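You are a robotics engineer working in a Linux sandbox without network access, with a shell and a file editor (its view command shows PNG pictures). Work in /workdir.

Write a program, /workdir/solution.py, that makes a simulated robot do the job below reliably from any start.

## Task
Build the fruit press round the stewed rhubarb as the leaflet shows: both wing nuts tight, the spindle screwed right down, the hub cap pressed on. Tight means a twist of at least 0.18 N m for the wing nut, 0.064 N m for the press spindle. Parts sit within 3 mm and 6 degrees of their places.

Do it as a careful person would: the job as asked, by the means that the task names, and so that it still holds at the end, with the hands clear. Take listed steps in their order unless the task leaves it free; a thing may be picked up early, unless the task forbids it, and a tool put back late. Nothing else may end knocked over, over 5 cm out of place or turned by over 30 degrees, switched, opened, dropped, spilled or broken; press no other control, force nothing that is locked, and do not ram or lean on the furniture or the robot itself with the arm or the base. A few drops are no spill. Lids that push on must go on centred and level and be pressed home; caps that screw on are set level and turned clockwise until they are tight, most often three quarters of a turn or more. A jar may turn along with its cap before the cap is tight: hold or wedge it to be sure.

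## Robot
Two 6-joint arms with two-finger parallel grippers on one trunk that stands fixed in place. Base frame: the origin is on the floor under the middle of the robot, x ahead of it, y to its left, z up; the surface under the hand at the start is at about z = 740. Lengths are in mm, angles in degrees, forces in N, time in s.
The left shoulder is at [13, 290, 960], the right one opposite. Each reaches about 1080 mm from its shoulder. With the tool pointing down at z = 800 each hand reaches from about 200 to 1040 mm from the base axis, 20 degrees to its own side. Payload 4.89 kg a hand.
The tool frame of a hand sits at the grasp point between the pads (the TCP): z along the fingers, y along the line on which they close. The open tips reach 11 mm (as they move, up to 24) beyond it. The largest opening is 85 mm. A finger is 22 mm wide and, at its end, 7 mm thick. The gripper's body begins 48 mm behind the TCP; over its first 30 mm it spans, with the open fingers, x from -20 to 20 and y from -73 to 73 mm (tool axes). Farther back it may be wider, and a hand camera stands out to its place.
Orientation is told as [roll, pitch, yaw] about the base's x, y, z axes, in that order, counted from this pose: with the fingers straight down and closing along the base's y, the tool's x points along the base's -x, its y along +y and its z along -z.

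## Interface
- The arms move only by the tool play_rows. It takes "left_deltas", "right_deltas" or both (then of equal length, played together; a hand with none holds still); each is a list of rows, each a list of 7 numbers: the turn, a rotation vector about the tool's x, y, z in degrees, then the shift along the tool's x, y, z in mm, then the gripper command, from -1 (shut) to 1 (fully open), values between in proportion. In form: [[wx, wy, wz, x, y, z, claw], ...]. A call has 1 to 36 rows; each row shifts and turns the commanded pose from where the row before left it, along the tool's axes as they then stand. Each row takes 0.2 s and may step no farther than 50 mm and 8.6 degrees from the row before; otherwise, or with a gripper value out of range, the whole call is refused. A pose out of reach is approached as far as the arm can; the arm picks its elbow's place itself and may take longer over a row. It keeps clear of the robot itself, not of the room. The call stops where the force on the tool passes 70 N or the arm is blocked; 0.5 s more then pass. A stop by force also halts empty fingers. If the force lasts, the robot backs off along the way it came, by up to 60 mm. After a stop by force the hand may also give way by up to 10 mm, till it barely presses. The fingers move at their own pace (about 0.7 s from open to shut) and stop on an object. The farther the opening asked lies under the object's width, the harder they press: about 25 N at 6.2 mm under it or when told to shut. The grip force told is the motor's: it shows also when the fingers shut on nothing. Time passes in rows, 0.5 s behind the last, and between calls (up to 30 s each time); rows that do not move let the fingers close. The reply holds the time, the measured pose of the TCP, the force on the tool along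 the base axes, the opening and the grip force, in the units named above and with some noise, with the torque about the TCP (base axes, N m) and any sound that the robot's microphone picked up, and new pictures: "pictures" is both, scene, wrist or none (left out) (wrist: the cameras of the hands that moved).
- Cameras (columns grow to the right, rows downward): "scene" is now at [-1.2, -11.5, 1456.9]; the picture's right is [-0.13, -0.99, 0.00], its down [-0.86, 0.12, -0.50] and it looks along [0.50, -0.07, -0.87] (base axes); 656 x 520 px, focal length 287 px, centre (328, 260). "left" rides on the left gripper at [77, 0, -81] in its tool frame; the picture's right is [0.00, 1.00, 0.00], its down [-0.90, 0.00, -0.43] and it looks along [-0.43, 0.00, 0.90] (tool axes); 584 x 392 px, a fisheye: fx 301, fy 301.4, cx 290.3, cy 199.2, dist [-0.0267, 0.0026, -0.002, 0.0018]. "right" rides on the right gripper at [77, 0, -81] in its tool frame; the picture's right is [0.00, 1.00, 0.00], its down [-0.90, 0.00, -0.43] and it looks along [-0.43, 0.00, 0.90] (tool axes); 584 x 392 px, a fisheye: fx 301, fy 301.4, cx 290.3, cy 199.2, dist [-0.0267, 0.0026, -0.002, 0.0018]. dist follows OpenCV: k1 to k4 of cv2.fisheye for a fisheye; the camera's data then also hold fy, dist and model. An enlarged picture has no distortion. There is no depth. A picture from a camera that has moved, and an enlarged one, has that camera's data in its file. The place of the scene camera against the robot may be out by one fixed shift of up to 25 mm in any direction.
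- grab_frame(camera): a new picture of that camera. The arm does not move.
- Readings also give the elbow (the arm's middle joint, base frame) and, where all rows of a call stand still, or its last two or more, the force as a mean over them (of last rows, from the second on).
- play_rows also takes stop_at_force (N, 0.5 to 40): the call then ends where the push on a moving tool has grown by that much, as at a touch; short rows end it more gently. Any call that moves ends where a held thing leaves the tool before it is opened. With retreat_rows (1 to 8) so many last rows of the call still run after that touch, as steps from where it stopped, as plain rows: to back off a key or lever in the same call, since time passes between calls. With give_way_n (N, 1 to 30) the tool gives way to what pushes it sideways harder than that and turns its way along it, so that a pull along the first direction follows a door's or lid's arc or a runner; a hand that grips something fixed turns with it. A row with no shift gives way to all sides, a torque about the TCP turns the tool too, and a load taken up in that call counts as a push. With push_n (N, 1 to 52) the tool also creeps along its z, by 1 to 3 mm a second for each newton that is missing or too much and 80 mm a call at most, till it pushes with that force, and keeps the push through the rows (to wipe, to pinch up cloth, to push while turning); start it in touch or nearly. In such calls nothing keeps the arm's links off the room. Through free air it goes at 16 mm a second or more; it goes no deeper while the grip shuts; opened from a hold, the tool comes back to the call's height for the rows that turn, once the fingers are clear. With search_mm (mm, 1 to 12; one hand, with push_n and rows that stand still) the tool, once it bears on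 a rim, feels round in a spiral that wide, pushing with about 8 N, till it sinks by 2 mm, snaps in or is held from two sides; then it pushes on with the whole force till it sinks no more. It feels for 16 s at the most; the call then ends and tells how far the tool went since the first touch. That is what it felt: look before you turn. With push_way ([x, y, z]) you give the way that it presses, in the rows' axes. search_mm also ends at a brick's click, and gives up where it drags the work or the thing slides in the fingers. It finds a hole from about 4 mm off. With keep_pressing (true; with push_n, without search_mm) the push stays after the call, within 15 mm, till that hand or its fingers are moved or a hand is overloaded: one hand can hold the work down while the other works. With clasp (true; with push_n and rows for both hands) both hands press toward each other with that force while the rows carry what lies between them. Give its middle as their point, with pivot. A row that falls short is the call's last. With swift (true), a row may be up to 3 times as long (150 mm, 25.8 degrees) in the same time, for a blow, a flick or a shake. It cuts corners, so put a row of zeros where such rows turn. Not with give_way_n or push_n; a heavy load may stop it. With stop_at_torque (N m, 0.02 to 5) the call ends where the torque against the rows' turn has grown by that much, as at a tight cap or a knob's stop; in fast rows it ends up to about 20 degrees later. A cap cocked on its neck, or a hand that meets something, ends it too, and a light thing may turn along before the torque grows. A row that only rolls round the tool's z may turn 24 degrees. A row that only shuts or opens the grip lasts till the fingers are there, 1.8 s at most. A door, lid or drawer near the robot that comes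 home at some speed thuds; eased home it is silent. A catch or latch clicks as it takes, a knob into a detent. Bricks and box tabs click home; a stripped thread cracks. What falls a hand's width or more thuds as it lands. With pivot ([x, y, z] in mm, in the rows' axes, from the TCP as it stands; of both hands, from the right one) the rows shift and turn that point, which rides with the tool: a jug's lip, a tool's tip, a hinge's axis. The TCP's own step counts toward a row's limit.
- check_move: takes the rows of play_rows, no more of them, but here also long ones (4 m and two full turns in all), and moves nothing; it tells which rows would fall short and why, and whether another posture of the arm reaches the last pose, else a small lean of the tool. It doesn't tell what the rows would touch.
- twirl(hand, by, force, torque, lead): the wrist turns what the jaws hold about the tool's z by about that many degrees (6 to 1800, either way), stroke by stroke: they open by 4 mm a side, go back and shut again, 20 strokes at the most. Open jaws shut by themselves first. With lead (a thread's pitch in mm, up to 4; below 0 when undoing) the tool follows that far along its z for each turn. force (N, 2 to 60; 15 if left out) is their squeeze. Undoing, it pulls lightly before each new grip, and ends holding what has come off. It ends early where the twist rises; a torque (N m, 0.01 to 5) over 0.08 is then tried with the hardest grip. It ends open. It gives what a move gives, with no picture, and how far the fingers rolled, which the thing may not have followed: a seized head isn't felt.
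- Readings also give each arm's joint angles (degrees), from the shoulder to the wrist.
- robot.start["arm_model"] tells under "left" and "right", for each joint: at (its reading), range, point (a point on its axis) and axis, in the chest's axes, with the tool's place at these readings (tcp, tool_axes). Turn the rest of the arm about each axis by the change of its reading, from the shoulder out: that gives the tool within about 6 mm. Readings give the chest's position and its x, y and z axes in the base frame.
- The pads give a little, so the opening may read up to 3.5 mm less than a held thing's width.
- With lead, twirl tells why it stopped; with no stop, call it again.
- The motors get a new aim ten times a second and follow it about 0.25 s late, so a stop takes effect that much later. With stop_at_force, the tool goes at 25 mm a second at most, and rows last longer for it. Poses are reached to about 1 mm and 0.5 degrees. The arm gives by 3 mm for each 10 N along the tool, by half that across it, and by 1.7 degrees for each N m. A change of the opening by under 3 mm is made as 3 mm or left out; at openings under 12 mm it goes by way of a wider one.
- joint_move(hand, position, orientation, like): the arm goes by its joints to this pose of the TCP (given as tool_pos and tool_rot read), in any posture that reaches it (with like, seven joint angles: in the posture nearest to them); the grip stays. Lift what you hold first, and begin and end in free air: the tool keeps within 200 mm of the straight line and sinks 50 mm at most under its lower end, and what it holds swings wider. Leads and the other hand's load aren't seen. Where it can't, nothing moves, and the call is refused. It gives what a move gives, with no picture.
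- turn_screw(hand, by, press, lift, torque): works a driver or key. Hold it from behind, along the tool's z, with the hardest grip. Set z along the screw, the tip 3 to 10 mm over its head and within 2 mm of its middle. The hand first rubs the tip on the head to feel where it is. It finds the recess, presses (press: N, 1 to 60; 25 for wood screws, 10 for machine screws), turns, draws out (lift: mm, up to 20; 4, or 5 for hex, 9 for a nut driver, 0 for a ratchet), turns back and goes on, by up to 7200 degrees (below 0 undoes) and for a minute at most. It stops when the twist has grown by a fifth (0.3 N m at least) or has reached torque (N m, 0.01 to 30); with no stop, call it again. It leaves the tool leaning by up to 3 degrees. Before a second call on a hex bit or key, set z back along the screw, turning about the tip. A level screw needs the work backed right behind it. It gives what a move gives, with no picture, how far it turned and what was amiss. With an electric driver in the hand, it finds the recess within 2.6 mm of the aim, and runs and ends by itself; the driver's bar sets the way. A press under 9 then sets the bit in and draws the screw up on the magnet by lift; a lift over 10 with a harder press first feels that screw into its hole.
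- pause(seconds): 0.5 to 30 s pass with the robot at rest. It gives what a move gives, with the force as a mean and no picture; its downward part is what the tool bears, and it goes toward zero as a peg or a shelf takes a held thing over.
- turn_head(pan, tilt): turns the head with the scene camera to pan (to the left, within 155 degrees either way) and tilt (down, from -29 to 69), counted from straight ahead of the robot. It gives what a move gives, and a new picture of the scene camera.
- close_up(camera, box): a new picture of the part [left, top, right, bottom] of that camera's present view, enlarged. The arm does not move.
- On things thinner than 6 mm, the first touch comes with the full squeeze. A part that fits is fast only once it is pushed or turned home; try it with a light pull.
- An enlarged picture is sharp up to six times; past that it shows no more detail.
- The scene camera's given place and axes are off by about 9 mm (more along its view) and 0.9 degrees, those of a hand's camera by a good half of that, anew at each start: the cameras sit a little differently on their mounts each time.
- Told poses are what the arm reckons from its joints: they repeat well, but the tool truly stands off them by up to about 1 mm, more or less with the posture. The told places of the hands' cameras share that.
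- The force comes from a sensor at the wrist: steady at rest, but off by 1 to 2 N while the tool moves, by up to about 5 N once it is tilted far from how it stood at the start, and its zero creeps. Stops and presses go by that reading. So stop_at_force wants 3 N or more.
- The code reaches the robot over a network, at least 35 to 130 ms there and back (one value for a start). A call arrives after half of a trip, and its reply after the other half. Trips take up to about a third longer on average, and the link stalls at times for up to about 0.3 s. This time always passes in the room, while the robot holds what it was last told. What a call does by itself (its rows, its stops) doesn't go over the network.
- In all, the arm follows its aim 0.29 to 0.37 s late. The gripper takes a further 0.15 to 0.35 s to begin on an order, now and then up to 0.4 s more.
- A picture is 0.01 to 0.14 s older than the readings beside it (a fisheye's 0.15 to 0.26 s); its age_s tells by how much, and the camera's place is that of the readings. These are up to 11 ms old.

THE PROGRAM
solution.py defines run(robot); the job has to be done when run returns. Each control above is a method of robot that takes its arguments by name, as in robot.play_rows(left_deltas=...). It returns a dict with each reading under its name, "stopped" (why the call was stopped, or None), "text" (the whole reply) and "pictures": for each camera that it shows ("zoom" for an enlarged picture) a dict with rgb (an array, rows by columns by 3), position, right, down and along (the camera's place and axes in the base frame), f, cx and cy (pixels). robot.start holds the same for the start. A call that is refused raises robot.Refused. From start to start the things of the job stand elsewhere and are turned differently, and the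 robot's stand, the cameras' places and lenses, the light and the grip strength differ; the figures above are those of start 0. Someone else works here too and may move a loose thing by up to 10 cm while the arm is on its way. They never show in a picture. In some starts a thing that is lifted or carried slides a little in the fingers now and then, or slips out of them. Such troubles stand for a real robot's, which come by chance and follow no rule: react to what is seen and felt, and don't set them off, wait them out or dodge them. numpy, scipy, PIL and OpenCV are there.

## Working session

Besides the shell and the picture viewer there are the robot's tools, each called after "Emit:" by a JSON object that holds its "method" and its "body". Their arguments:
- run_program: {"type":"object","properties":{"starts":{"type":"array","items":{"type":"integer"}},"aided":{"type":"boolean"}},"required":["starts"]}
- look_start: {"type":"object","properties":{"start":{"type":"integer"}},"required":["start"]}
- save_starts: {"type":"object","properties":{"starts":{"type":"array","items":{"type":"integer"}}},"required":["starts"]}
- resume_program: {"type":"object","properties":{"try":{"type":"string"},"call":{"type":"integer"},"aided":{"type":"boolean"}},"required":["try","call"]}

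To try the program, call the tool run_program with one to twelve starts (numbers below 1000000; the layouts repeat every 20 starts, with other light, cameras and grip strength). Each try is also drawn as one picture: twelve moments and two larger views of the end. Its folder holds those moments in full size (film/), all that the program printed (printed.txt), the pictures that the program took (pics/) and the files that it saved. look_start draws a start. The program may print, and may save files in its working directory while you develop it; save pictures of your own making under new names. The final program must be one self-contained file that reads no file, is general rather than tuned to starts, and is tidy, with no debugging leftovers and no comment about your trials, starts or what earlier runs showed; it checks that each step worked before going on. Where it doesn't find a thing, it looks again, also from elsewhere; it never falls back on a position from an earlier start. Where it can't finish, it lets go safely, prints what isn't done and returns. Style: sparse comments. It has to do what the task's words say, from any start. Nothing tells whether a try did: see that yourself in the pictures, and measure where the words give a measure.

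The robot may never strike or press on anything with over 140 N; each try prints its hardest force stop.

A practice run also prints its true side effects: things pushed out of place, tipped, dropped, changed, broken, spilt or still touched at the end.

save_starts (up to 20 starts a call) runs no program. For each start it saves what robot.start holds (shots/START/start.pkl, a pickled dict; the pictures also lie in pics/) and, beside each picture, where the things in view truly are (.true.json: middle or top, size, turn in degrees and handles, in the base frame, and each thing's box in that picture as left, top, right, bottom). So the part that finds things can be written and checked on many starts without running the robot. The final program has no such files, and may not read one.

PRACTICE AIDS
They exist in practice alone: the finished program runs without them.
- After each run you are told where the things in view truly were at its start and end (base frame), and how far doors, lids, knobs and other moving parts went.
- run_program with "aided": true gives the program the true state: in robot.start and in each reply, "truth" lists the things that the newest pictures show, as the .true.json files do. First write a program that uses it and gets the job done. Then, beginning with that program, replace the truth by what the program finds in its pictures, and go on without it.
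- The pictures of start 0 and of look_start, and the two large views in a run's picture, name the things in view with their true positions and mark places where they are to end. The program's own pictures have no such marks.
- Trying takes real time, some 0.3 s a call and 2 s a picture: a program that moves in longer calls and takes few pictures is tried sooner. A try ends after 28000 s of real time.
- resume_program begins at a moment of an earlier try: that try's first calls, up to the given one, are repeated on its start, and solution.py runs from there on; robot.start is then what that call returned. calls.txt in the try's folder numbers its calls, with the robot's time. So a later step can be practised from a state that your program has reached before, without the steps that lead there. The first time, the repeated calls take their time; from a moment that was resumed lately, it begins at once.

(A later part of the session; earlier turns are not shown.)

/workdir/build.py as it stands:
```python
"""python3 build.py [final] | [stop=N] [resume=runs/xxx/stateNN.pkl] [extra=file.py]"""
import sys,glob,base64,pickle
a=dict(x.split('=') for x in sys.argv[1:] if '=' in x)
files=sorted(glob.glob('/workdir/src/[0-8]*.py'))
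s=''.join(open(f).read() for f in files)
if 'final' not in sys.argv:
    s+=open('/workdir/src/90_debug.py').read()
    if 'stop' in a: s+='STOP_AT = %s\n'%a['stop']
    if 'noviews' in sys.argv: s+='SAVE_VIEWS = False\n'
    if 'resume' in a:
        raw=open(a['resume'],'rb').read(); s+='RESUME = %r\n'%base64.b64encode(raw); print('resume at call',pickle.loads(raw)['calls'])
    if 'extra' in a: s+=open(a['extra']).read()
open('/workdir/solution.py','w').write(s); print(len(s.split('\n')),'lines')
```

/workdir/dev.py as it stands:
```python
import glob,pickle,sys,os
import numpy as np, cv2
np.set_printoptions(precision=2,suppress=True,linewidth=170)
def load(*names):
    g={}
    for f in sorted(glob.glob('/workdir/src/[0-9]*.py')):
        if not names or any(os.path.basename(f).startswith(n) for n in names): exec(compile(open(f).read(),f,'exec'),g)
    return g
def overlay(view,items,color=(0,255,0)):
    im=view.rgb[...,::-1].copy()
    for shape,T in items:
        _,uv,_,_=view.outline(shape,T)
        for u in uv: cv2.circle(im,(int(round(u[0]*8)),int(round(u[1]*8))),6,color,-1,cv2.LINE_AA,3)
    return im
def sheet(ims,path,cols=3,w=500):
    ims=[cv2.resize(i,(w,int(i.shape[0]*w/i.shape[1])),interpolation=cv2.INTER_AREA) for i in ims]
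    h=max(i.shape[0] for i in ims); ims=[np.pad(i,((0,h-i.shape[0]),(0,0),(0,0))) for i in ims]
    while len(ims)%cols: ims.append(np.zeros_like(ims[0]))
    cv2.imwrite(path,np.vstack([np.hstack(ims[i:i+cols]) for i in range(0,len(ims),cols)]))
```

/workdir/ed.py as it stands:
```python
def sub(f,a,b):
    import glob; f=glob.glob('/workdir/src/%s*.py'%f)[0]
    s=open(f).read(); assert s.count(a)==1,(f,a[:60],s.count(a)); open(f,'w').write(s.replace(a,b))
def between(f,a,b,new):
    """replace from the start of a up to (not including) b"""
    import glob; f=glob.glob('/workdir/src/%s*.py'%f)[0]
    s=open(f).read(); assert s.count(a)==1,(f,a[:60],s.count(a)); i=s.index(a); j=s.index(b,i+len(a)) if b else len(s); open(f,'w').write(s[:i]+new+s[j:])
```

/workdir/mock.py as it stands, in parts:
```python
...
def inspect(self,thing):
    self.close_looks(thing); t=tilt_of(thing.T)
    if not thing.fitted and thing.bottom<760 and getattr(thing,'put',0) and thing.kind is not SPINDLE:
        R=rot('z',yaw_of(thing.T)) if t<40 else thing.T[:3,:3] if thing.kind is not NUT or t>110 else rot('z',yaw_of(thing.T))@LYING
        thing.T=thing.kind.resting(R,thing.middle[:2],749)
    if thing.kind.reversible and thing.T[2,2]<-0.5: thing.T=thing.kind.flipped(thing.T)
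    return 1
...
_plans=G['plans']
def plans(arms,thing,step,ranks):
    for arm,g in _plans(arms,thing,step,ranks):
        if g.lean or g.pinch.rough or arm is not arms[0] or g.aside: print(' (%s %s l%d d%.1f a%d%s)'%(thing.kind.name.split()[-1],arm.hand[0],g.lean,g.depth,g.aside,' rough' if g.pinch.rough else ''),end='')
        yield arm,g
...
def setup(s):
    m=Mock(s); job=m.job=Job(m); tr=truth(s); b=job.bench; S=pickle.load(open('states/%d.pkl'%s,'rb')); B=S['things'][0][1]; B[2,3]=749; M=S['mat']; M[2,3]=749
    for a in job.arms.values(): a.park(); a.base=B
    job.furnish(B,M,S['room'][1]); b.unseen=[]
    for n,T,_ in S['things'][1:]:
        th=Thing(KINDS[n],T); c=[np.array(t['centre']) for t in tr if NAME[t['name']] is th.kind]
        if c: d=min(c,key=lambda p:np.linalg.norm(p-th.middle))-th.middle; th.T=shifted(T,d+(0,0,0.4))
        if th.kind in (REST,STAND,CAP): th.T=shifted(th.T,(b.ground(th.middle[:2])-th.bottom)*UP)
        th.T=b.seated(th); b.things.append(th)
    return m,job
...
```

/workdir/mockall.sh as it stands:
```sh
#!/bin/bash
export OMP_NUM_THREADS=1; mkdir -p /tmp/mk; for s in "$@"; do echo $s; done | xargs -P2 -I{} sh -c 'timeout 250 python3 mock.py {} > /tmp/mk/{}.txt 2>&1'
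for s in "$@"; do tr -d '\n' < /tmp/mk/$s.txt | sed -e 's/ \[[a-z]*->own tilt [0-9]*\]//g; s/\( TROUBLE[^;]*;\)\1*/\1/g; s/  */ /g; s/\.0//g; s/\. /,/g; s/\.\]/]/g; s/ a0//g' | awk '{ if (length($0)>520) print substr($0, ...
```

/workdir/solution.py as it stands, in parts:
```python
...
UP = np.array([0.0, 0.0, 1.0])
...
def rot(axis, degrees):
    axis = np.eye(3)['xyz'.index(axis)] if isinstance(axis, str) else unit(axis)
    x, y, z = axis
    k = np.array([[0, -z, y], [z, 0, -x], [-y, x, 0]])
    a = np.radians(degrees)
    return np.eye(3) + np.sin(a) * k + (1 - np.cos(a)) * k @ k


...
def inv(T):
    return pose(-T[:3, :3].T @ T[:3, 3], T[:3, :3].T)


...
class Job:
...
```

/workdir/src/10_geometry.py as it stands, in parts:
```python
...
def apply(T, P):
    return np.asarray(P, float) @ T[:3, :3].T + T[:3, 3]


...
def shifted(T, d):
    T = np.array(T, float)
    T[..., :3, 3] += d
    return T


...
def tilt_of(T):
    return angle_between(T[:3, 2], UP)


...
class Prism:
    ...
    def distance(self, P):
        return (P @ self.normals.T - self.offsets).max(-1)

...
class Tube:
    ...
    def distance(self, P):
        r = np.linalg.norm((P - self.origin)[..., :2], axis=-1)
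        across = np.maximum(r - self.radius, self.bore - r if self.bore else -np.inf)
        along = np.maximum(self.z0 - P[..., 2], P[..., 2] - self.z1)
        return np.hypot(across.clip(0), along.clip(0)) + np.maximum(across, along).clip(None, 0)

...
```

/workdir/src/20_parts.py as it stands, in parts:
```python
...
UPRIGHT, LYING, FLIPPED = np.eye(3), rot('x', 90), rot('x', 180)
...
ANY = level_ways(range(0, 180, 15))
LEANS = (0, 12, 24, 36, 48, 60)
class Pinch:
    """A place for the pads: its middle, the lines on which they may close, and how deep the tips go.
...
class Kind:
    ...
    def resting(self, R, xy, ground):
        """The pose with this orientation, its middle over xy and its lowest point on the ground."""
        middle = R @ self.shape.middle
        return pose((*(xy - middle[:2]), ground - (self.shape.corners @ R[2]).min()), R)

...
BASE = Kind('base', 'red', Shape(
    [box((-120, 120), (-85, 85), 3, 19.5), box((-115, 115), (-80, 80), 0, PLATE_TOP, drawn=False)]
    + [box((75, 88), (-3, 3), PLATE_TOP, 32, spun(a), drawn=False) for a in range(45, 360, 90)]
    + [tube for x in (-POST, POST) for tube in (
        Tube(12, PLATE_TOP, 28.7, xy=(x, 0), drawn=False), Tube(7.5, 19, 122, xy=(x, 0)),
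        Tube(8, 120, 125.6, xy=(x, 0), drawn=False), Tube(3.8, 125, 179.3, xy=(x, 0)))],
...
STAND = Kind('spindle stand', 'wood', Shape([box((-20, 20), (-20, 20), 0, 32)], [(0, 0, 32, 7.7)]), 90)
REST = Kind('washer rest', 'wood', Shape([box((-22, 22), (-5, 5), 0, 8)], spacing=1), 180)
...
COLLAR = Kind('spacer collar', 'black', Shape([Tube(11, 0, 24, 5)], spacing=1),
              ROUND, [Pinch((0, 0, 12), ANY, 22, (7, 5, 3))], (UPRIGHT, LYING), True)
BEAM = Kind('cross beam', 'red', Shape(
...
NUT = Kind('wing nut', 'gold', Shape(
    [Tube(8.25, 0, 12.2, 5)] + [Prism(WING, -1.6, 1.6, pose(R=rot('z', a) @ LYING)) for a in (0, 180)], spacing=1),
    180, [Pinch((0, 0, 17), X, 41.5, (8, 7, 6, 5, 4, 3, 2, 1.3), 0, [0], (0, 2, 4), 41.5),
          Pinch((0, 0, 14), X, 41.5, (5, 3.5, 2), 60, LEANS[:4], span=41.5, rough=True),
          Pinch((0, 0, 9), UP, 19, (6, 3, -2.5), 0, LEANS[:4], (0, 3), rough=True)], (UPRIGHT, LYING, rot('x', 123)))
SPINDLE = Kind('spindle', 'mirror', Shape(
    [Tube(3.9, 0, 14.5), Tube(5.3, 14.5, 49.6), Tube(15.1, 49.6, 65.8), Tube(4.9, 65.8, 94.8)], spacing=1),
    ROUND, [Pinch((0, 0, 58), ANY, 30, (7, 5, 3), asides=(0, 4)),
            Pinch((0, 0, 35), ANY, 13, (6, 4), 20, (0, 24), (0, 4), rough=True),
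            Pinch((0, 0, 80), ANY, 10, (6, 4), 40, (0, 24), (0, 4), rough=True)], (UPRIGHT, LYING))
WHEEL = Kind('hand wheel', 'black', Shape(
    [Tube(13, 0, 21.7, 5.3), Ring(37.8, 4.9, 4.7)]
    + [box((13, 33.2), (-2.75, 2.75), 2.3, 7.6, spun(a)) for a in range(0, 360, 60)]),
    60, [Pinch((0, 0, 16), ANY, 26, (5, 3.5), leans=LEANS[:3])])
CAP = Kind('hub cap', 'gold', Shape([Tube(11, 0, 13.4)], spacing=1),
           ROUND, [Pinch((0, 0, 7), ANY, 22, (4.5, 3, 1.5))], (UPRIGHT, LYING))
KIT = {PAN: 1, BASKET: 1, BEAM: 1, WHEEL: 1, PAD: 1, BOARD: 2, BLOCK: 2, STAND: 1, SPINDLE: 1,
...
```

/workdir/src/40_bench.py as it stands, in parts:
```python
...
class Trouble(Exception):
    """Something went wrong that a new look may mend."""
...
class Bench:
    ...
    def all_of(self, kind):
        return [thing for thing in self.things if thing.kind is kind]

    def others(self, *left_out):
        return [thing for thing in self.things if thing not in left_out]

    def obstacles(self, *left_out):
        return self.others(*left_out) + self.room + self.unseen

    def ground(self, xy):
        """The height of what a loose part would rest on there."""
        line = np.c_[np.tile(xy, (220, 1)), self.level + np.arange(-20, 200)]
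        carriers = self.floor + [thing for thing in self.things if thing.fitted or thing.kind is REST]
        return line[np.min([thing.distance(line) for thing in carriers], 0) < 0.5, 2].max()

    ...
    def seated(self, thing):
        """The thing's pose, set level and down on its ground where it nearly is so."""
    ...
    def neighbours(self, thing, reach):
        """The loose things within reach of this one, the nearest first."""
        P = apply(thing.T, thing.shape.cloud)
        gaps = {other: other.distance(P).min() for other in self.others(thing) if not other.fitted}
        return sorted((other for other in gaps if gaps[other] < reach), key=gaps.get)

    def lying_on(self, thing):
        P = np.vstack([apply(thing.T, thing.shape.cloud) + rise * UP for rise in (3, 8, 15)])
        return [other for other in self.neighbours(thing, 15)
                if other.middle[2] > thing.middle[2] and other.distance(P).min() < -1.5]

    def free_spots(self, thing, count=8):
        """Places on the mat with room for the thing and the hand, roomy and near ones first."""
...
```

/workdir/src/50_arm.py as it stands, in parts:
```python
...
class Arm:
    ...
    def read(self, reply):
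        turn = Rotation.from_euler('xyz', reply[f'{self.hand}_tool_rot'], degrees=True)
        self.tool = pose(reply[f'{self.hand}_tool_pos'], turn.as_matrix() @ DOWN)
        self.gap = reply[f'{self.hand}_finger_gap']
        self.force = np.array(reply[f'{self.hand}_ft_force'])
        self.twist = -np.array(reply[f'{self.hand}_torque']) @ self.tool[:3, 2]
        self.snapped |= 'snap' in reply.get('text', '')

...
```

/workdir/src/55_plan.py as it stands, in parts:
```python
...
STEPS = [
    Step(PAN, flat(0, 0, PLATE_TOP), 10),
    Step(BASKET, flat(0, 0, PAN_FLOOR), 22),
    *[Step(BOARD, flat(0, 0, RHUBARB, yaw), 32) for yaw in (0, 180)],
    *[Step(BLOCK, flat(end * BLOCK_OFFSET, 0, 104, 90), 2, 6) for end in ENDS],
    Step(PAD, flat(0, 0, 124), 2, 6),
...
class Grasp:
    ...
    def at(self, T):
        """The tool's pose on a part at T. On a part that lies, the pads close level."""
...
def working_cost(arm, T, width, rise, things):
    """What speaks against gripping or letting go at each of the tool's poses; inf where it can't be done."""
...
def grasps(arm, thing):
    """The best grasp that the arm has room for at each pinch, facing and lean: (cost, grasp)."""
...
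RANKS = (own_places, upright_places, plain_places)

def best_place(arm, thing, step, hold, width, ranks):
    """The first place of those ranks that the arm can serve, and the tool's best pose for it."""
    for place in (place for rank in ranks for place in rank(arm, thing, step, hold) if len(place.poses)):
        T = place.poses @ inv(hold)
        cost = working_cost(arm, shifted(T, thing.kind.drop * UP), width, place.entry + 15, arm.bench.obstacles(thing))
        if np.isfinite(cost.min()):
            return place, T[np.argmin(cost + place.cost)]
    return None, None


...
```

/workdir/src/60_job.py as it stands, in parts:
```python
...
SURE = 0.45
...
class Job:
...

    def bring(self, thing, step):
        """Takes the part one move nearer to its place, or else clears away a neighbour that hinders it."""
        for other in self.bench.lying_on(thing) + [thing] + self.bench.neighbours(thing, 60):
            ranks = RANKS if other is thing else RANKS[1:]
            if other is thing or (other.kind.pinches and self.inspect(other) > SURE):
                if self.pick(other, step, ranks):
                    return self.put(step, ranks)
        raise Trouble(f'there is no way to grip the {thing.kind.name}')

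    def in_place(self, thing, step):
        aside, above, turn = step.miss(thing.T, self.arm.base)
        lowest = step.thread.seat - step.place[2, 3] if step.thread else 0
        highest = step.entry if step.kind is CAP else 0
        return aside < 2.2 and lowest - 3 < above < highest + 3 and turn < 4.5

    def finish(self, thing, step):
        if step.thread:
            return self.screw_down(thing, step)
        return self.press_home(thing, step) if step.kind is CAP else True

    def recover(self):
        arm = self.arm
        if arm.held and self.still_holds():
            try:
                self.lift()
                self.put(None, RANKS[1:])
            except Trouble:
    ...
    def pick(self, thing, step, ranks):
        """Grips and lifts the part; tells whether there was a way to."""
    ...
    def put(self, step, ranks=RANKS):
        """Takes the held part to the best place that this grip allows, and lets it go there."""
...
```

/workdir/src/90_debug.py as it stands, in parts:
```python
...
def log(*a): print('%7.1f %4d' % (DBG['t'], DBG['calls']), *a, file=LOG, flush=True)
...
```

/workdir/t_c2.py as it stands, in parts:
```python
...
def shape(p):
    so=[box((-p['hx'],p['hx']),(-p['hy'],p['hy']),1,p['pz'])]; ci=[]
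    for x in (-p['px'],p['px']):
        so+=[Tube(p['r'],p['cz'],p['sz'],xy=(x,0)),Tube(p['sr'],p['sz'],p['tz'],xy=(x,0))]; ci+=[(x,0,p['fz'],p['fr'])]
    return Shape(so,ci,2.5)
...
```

```bash
cd /workdir && cat > t_dbg.py <<'E'
from mock import *
m,job=setup(17); b=job.bench
b.things=[t for t in b.things if t.kind in (BASE,NUT,SPINDLE,STAND,REST,WHEEL,CAP)]
arm=job.arm=job.arms['right']
for nut in b.all_of(NUT):
    print(nut.middle, nut.bottom, tilt_of(nut.T), nut.T[:3,:3].round(2).tolist())
    for c,g in grasps(arm,nut):
        if g.lean==0: print('  ',round(c),g.pinch.middle,g.facing,g.lean,g.depth,g.aside,g.pinch.rough)
E
OMP_NUM_THREADS=1 python3 t_dbg.py; grep -n "def settle" -A3 src/35_detect.py | head
```

```text
[ 508.   -339.    758.38] 750.0967815820235 91.54414214862345 [[0.24, -0.03, -0.97], [-0.97, -0.0, -0.24], [0.01, 1.0, -0.03]]
   23 [ 0.  0. 17.] 1 0 8 0 False
   33 [ 0.  0. 17.] 0 0 8 0 False
   83 [ 0.  0. 14.] 1 0 5 0 True
   93 [ 0.  0. 14.] 0 0 5 0 True
   27 [0. 0. 9.] 1 0 6 0 True
   28 [0. 0. 9.] 0 0 6 0 True
[ 591.   -316.    759.15] 750.8976324622113 89.97405515566393 [[0.05, 0.0, 1.0], [1.0, 0.01, -0.05], [-0.01, 1.0, 0.0]]
   138 [ 0.  0. 14.] 0 0 5 4 True
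   42 [0. 0. 9.] 1 0 6 3 True
   44 [0. 0. 9.] 0 0 6 -3 True
76:def settle(views, kind, T, reach, turn):
77-    """Searches round a rough pose on the edges, then fits it: pairs (support, pose)."""
78-    shape, middle = kind.shape, apply(T, kind.shape.middle)
79-    views = (sharpest(views, middle) or views)[:3]
```

```bash
cd /workdir && cat > t_dbg.py <<'E'
from mock import *
m,job=setup(17); b=job.bench
b.things=[t for t in b.things if t.kind in (BASE,NUT,SPINDLE,STAND,REST,WHEEL,CAP)]
arm=job.arm=job.arms['right']
nut=b.all_of(NUT)[1]
for yaw in range(0,360,45):
    nut.T=NUT.resting(rot('z',yaw)@LYING,np.array([593.,-377]),749)
    out=[]
    for c,g in grasps(arm,nut):
        if g.lean==0 and not g.pinch.rough:
            hold=inv(g.at(nut.T))@nut.T
            p,T=best_place(arm,nut,STEPS[12],hold,41.5,[upright_places])
            out.append((round(c),g.facing,g.depth,g.aside,None if p is None else (T[:3,3].round().tolist(),round(180-tilt_of(T)))))
    print(yaw,out)
print(np.round(b.free_spots(nut)))
E
OMP_NUM_THREADS=1 python3 t_dbg.py
```

```text
0 [(55, np.int64(1), 6, 0, ([595.0, -389.0, 777.0], 64)), (56, np.int64(0), 6, 0, None)]
45 [(53, np.int64(0), 6, 0, None), (58, np.int64(1), 6, 0, ([595.0, -389.0, 777.0], 64))]
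90 [(50, np.int64(0), 6, 0, None)]
135 [(53, np.int64(0), 6, 0, None), (59, np.int64(1), 6, 0, ([595.0, -389.0, 777.0], 64))]
180 [(55, np.int64(0), 6, 0, None), (56, np.int64(1), 6, 0, ([595.0, -389.0, 777.0], 64))]
225 [(53, np.int64(1), 6, 0, ([595.0, -389.0, 777.0], 64)), (58, np.int64(0), 6, 0, None)]
270 [(51, np.int64(1), 6, 0, ([595.0, -389.0, 777.0], 64)), (61, np.int64(0), 6, 0, None)]
315 [(53, np.int64(1), 6, 0, ([595.0, -389.0, 777.0], 64)), (59, np.int64(0), 6, 0, None)]
[[ 595. -377.  751.]
 [ 555. -417.  751.]
 [ 655. -377.  752.]
 [ 415. -378.  749.]
 [ 415. -318.  749.]
 [ 435. -258.  749.]
 [ 655. -137.  751.]
 [ 655.  -77.  750.]]
```

```bash
cd /workdir && python3 - <<'E'
from ed import *
sub('20',"Pinch((0, 0, 9), UP, 19, (6, 3, -2.5), 0, LEANS[:4], (0, 3), rough=True)]","Pinch((0, 0, 9), UP, 19, (6, 3, 0, -2.5), rough=True)]")
sub('20',"ROUND, [Pinch((0, 0, 12), ANY, 22, (7, 5, 3))], (UPRIGHT, LYING), True)","ROUND, [Pinch((0, 0, 12), ANY, 22, (7, 5, 3, 1.5)), Pinch((0, 0, 12), UP, 24, (7, 4, 1), rough=True)],\n              (UPRIGHT, LYING), True)")
sub('20',"ROUND, [Pinch((0, 0, 7), ANY, 22, (4.5, 3, 1.5))], (UPRIGHT, LYING))","ROUND, [Pinch((0, 0, 7), ANY, 22, (4.5, 3, 1.5)), Pinch((0, 0, 6.7), UP, 13.4, (7, 4, 1), rough=True)],\n           (UPRIGHT, LYING))")
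between('55','def best_place(','def plans(','''def leads_on(arm, thing, step, T):
    """Whether the part, if it lay at T, could be stood up or fitted from there."""
    real, thing.T = thing.T, T
    found = any(plans([arm], thing, step, RANKS[:2]))
    thing.T = real
    return found


def best_place(arm, thing, step, hold, width, ranks):
    """The first place of those ranks that the arm can serve, and the tool's best pose for it."""
    for rank in ranks:
        for place in (place for place in rank(arm, thing, step, hold) if len(place.poses)):
            T, things = place.poses @ inv(hold), arm.bench.obstacles(thing)
            cost = place.cost + working_cost(arm, shifted(T, thing.kind.drop * UP), width, place.entry + 15, things)
            order = np.argsort(cost)[:min(np.isfinite(cost).sum(), 24)]
            if len(order):
                onward = (i for i in order if rank is plain_places and step and leads_on(arm, thing, step, place.poses[i]))
                return place, T[next(onward, order[0])]
    return None, None


''')
between('60','    def bring(self','    def in_place(','''    def bring(self, thing, step):
        """Takes the part one move nearer to its place, or else clears away a neighbour that hinders it."""
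        if not any(self.clear_away(other) for other in self.bench.lying_on(thing)):
            if self.pick(thing, step, RANKS):
                self.put(step, RANKS)
            elif not self.clear_away(self.hindrance(thing, step)):
                raise Trouble(f'there is no way to grip the {thing.kind.name}')

    def clear_away(self, thing):
        possible = thing and thing.kind.pinches and self.inspect(thing) > SURE and self.pick(thing, None, RANKS[1:])
        if possible:
            self.put(None, RANKS[1:])
        return possible

    def hindrance(self, thing, step):
        """The loose neighbour without which the part could be gripped, if there is one."""
        bench, things = self.bench, self.bench.things
        try:
            for other in bench.neighbours(thing, 60):
                bench.things = bench.others(other) if other.kind.pinches else bench.things
                if any(plans(self.arms.values(), thing, step, RANKS)):
                    return other
        finally:
            bench.things = things

''')
s=open('mock.py').read()
s=s.replace("        th.T=b.seated(th); b.things.append(th)","""        if th.bottom<745 and th.kind in (NUT,COLLAR):
            loc=apply(inv(M),th.middle); k=int(np.argmax(np.abs(loc[:2])-(410.4,163.8))); w=M[:3,k]*np.sign(loc[k])
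            while b.mat.distance(apply(th.T,th.shape.cloud)).min()<0: th.T=shifted(th.T,0.5*w)
        if any(o.kind is th.kind and np.linalg.norm(o.middle-th.middle)<8 for o in b.things):
            far=max(c,key=lambda p:np.linalg.norm(p-th.middle)); th.T=th.kind.resting(UPRIGHT if far[2] in (761,752) or far[2]>760.6 else LYING,np.array(far[:2],float),b.ground(np.array(far[:2],float)))
        th.T=b.seated(th); b.things.append(th)""")
open('mock.py','w').write(s)
E
./mockall.sh 2 4 10 7 8 14 17 16
```

```text
2 (board l l12 d7) (block l l12 d7) (collar r l-24 d7) (collar r l-24 d7) (nut l l0 d8) [nut->[ 319,-197] tilt 65] (nut r l-12 d5 rough) [nut->[502,-88] tilt 12] (nut l l0 d6 rough) (nut l l0 d6 rough) (nut l l-12 d6 rough) [nut->[502,-84] tilt 12] (nut l l0 d8) [nut->[505,142] tilt 64] done 17 sim 1320 calls 743 cpu 62
4 (pad r l-12 d4.5) (collar r l0 d7 a4) (collar r l-24 d7) [nut->[ 430,-427] tilt 64] (nut r l0 d8 a-4) [nut->[ 436,-431] tilt 66] (spindle r l-12 d7) (spindle r l0 d6 rough) [spindle->[ 541,-220] tilt 89] done 17 sim 1223 calls 704 cpu 49
10 (block r l-24 d7) (collar r l24 d7) [nut->[ 424,-336] tilt 63] (nut r l0 d-2.5 rough) [nut->[ 414,-332] tilt 0] [nut->[ 414,-342] tilt 64] (spindle r l-12 d3 a4) [spindle->[ 550,-206] tilt 78] done 17 sim 1246 calls 721 cpu 60
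7 (block r l-24 d7) (pad r l-12 d3 a4) (collar r l12 d7) (collar r l0 d7 rough) (collar r l-12 d7) (collar r l12 d7) [collar->[ 325,-186] tilt 0] (collar r l-12 d7) [nut->[ 416,-351] tilt 62] (nut r l12 d3 rough) [nut->[ 410,-368] tilt 12] [nut->[ 416,-371] tilt 64] (spindle r l-12 d7) (spindle r l0 d6 rough) (spindle r l-12 d7) (spindle r l-12 d7) [spindle->[ 418,-349] tilt 0] (spindle r l-12 d7) [spindle->[ 491,-171] tilt 79] done 17 sim 1289 calls 758 cpu 64
8 (collar r l24 d7) [nut->[ 465,-338] tilt 64] (nut r l0 d6 rough) [nut->[ 487,-368] tilt 0] [nut->[ 485,-378] tilt 64] done 17 sim 1213 calls 704 cpu 58
14 (block r l12 d7) (pad r l-12 d4.5) (collar r l36 d7 a4) (collar r l-12 d7) (nut r l0 d6 rough) [nut->[ 414,-429] tilt 0] [nut->[ 415,-442] tilt 64] (nut r l0 d5 a-7 rough) [nut->[ 413,-472] tilt 37] [nut->[ 409,-480] tilt 64] (spindle r l-12 d7) [spindle->[ 551,-301] tilt 78] done 17 sim 1294 calls 745 cpu 55
17 (nut r l0 d6 a4 rough) [nut->[ 592,-380] tilt 0] [nut->[ 595,-389] tilt 64] [nut->[ 521,-388] tilt 66] (spindle r l-12 d7) (spindle r l0 d6 rough) [spindle->[ 646,-258] tilt 87] done 17 sim 1235 calls 720 cpu 58
16 (board l l12 d7) (block l l-12 d7) (block r l12 d5) (pad l l0 d4.5 a-4) (pad l l0 d4.5 a4) (pad l l0 d3) (pad l l0 d3) (pad r l48 d3 a7) (collar r l-12 d5) (collar r l-12 d7 a-7) [nut->[ 416,-430] tilt 63] (nut r l0 d8 a-2) [nut->[ 418,-427] tilt 68] (spindle r l-12 d3 a-4) (spindle r l0 d6 rough) (spindle r l-12 d7) (spindle r l-12 d7) [spindle->[465,138] tilt 0] (spindle l l36 d7) [spindle->[ 493,-226] tilt 54] done 17 sim 1297 calls 732 cpu 54
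```

```bash
cd /workdir && df -h . | tail -1 && du -sh runs && cat >> src/90_debug.py <<'E'
_fit_part = Job.fit_part
def fit_part(self, step):
    try: _fit_part(self, step)
    except Trouble as e:
        if step.kind is not NUT or self.arm.held: raise
        log('SKIPPED', e); print('skipped', step.kind.name, e)
Job.fit_part = fit_part
E
python3 build.py && python3 -c "import ast;ast.parse(open('solution.py').read())" && ./mockall.sh 0 1 3 5 6 9 11 12 13 15 18 19 | cut -c1-330
```

```text
/dev/vda        252G  4.9G   77G   6% /
3.4G	runs
1989 lines
0 (board l l12 d7) (block l l0 d7) (pad r l12 d4.5) (collar r l-12 d7) (collar r l24 d7) (washer r l0 d3 a4) [nut->[503,9] tilt 63] [nut->[ 420,-429] tilt 64] [spindle->[ 491,-223] tilt 82] done 17 sim 1257 calls 705 cpu 54
1 [nut->[ 477,-383] tilt 62] (nut r l0 d5 a-2) [nut->[ 447,-415] tilt 32] [nut->[ 441,-427] tilt 64] (spindle r l-12 d7) (spindle r l0 d6 rough) (spindle r l-12 d7) (spindle r l-12 d7) [spindle->[ 449,-364] tilt 0] (spindle r l-12 d7) [spindle->[ 600,-252] tilt 80] done 17 sim 1254 calls 737 cpu 58
3 [nut->[ 576,-273] tilt 63] [nut->[ 620,-431] tilt 61] (spindle r l24 d5 a-4) [spindle->[ 780,-251] tilt 65] done 17 sim 1201 calls 699 cpu 48
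5 (collar r l24 d7) [nut->[ 426,-388] tilt 67] [nut->[ 479,-428] tilt 65] (spindle r l-12 d7) (spindle r l0 d6 a4 rough) [spindle->[ 600,-254] tilt 87] done 17 sim 1215 calls 705 cpu 47
6 [nut->[ 546,-303] tilt 65] (nut r l0 d6 rough) [nut->[ 538,-318] tilt 0] [nut->[ 536,-329] tilt 64] (spindle r l-12 d7) (spindle r l0 d6 rough) [spindle->[ 655,-151] tilt 91] done 17 sim 1222 calls 720 cpu 57
9 (block r l12 d5) (block l l0 d7) (collar r l24 d7) (nut r l0 d6 rough) [nut->[ 424,-469] tilt 0] [nut->[ 420,-480] tilt 64] done 17 sim 1188 calls 684 cpu 48
11 (board r l0 d7) (block l l0 d7) (pad r l0 d4.5 a-4) (collar r l-24 d7) (collar r l-12 d7) (washer r l0 d3 a4) (nut l l0 d8) [nut->[508,21] tilt 64] (nut l l0 d8) [nut->[507,21] tilt 63] (spindle r l-12 d5) (spindle r l0 d6 rough) [spindle->[ 489,-172] tilt 91] done 17 sim 1299 calls 721 cpu 51
12 (block r l-24 d7) (pad r l24 d4.5) (collar r l-12 d7) [nut->[ 505,-179] tilt 66] [nut->[ 420,-478] tilt 65] done 17 sim 1199 calls 679 cpu 50
13 (collar r l0 d7 a-4) [nut->[ 403,-340] tilt 67] [nut->[ 483,-380] tilt 64] (spindle r l-12 d7 a4) [spindle->[ 597,-204] tilt 77] done 17 sim 1204 calls 695 cpu 52
15 (block r l-12 d7) (collar r l0 d7 a4) (collar r l-12 d7) (nut r l0 d8 a2) [nut->[ 356,-240] tilt 63] [nut->[ 436,-381] tilt 65] (spindle r l-12 d7) [spindle->[ 540,-174] tilt 79] done 17 sim 1222 calls 704 cpu 49
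18 (pad r l-12 d3) (collar r l0 d7 a-4) [nut->[ 445,-340] tilt 64] [nut->[ 505,-382] tilt 63] (spindle r l-12 d7) (spindle r l24 d6 a-4 rough) (spindle r l-12 d7) (spindle r l-12 d7) [spindle->[ 489,-346] tilt 24] (spindle r l-12 d7) [spindle->[ 590,-174] tilt 79] done 17 sim 1246 calls 723 cpu 50
19 (block r l-12 d3) (pad r l-12 d3 a7) [nut->[ 410,-409] tilt 65] (nut r l0 d-2.5 rough) [nut->[ 433,-417] tilt 0] [nut->[ 428,-429] tilt 64] (spindle r l-12 d7) (spindle r l0 d6 rough) (spindle r l-12 d7) (spindle r l-12 d7) [spindle->[565,166] tilt 0] (spindle r l-12 d7) [spindle->[ 540,-223] tilt 76] done 17 sim 1316 calls 7
```

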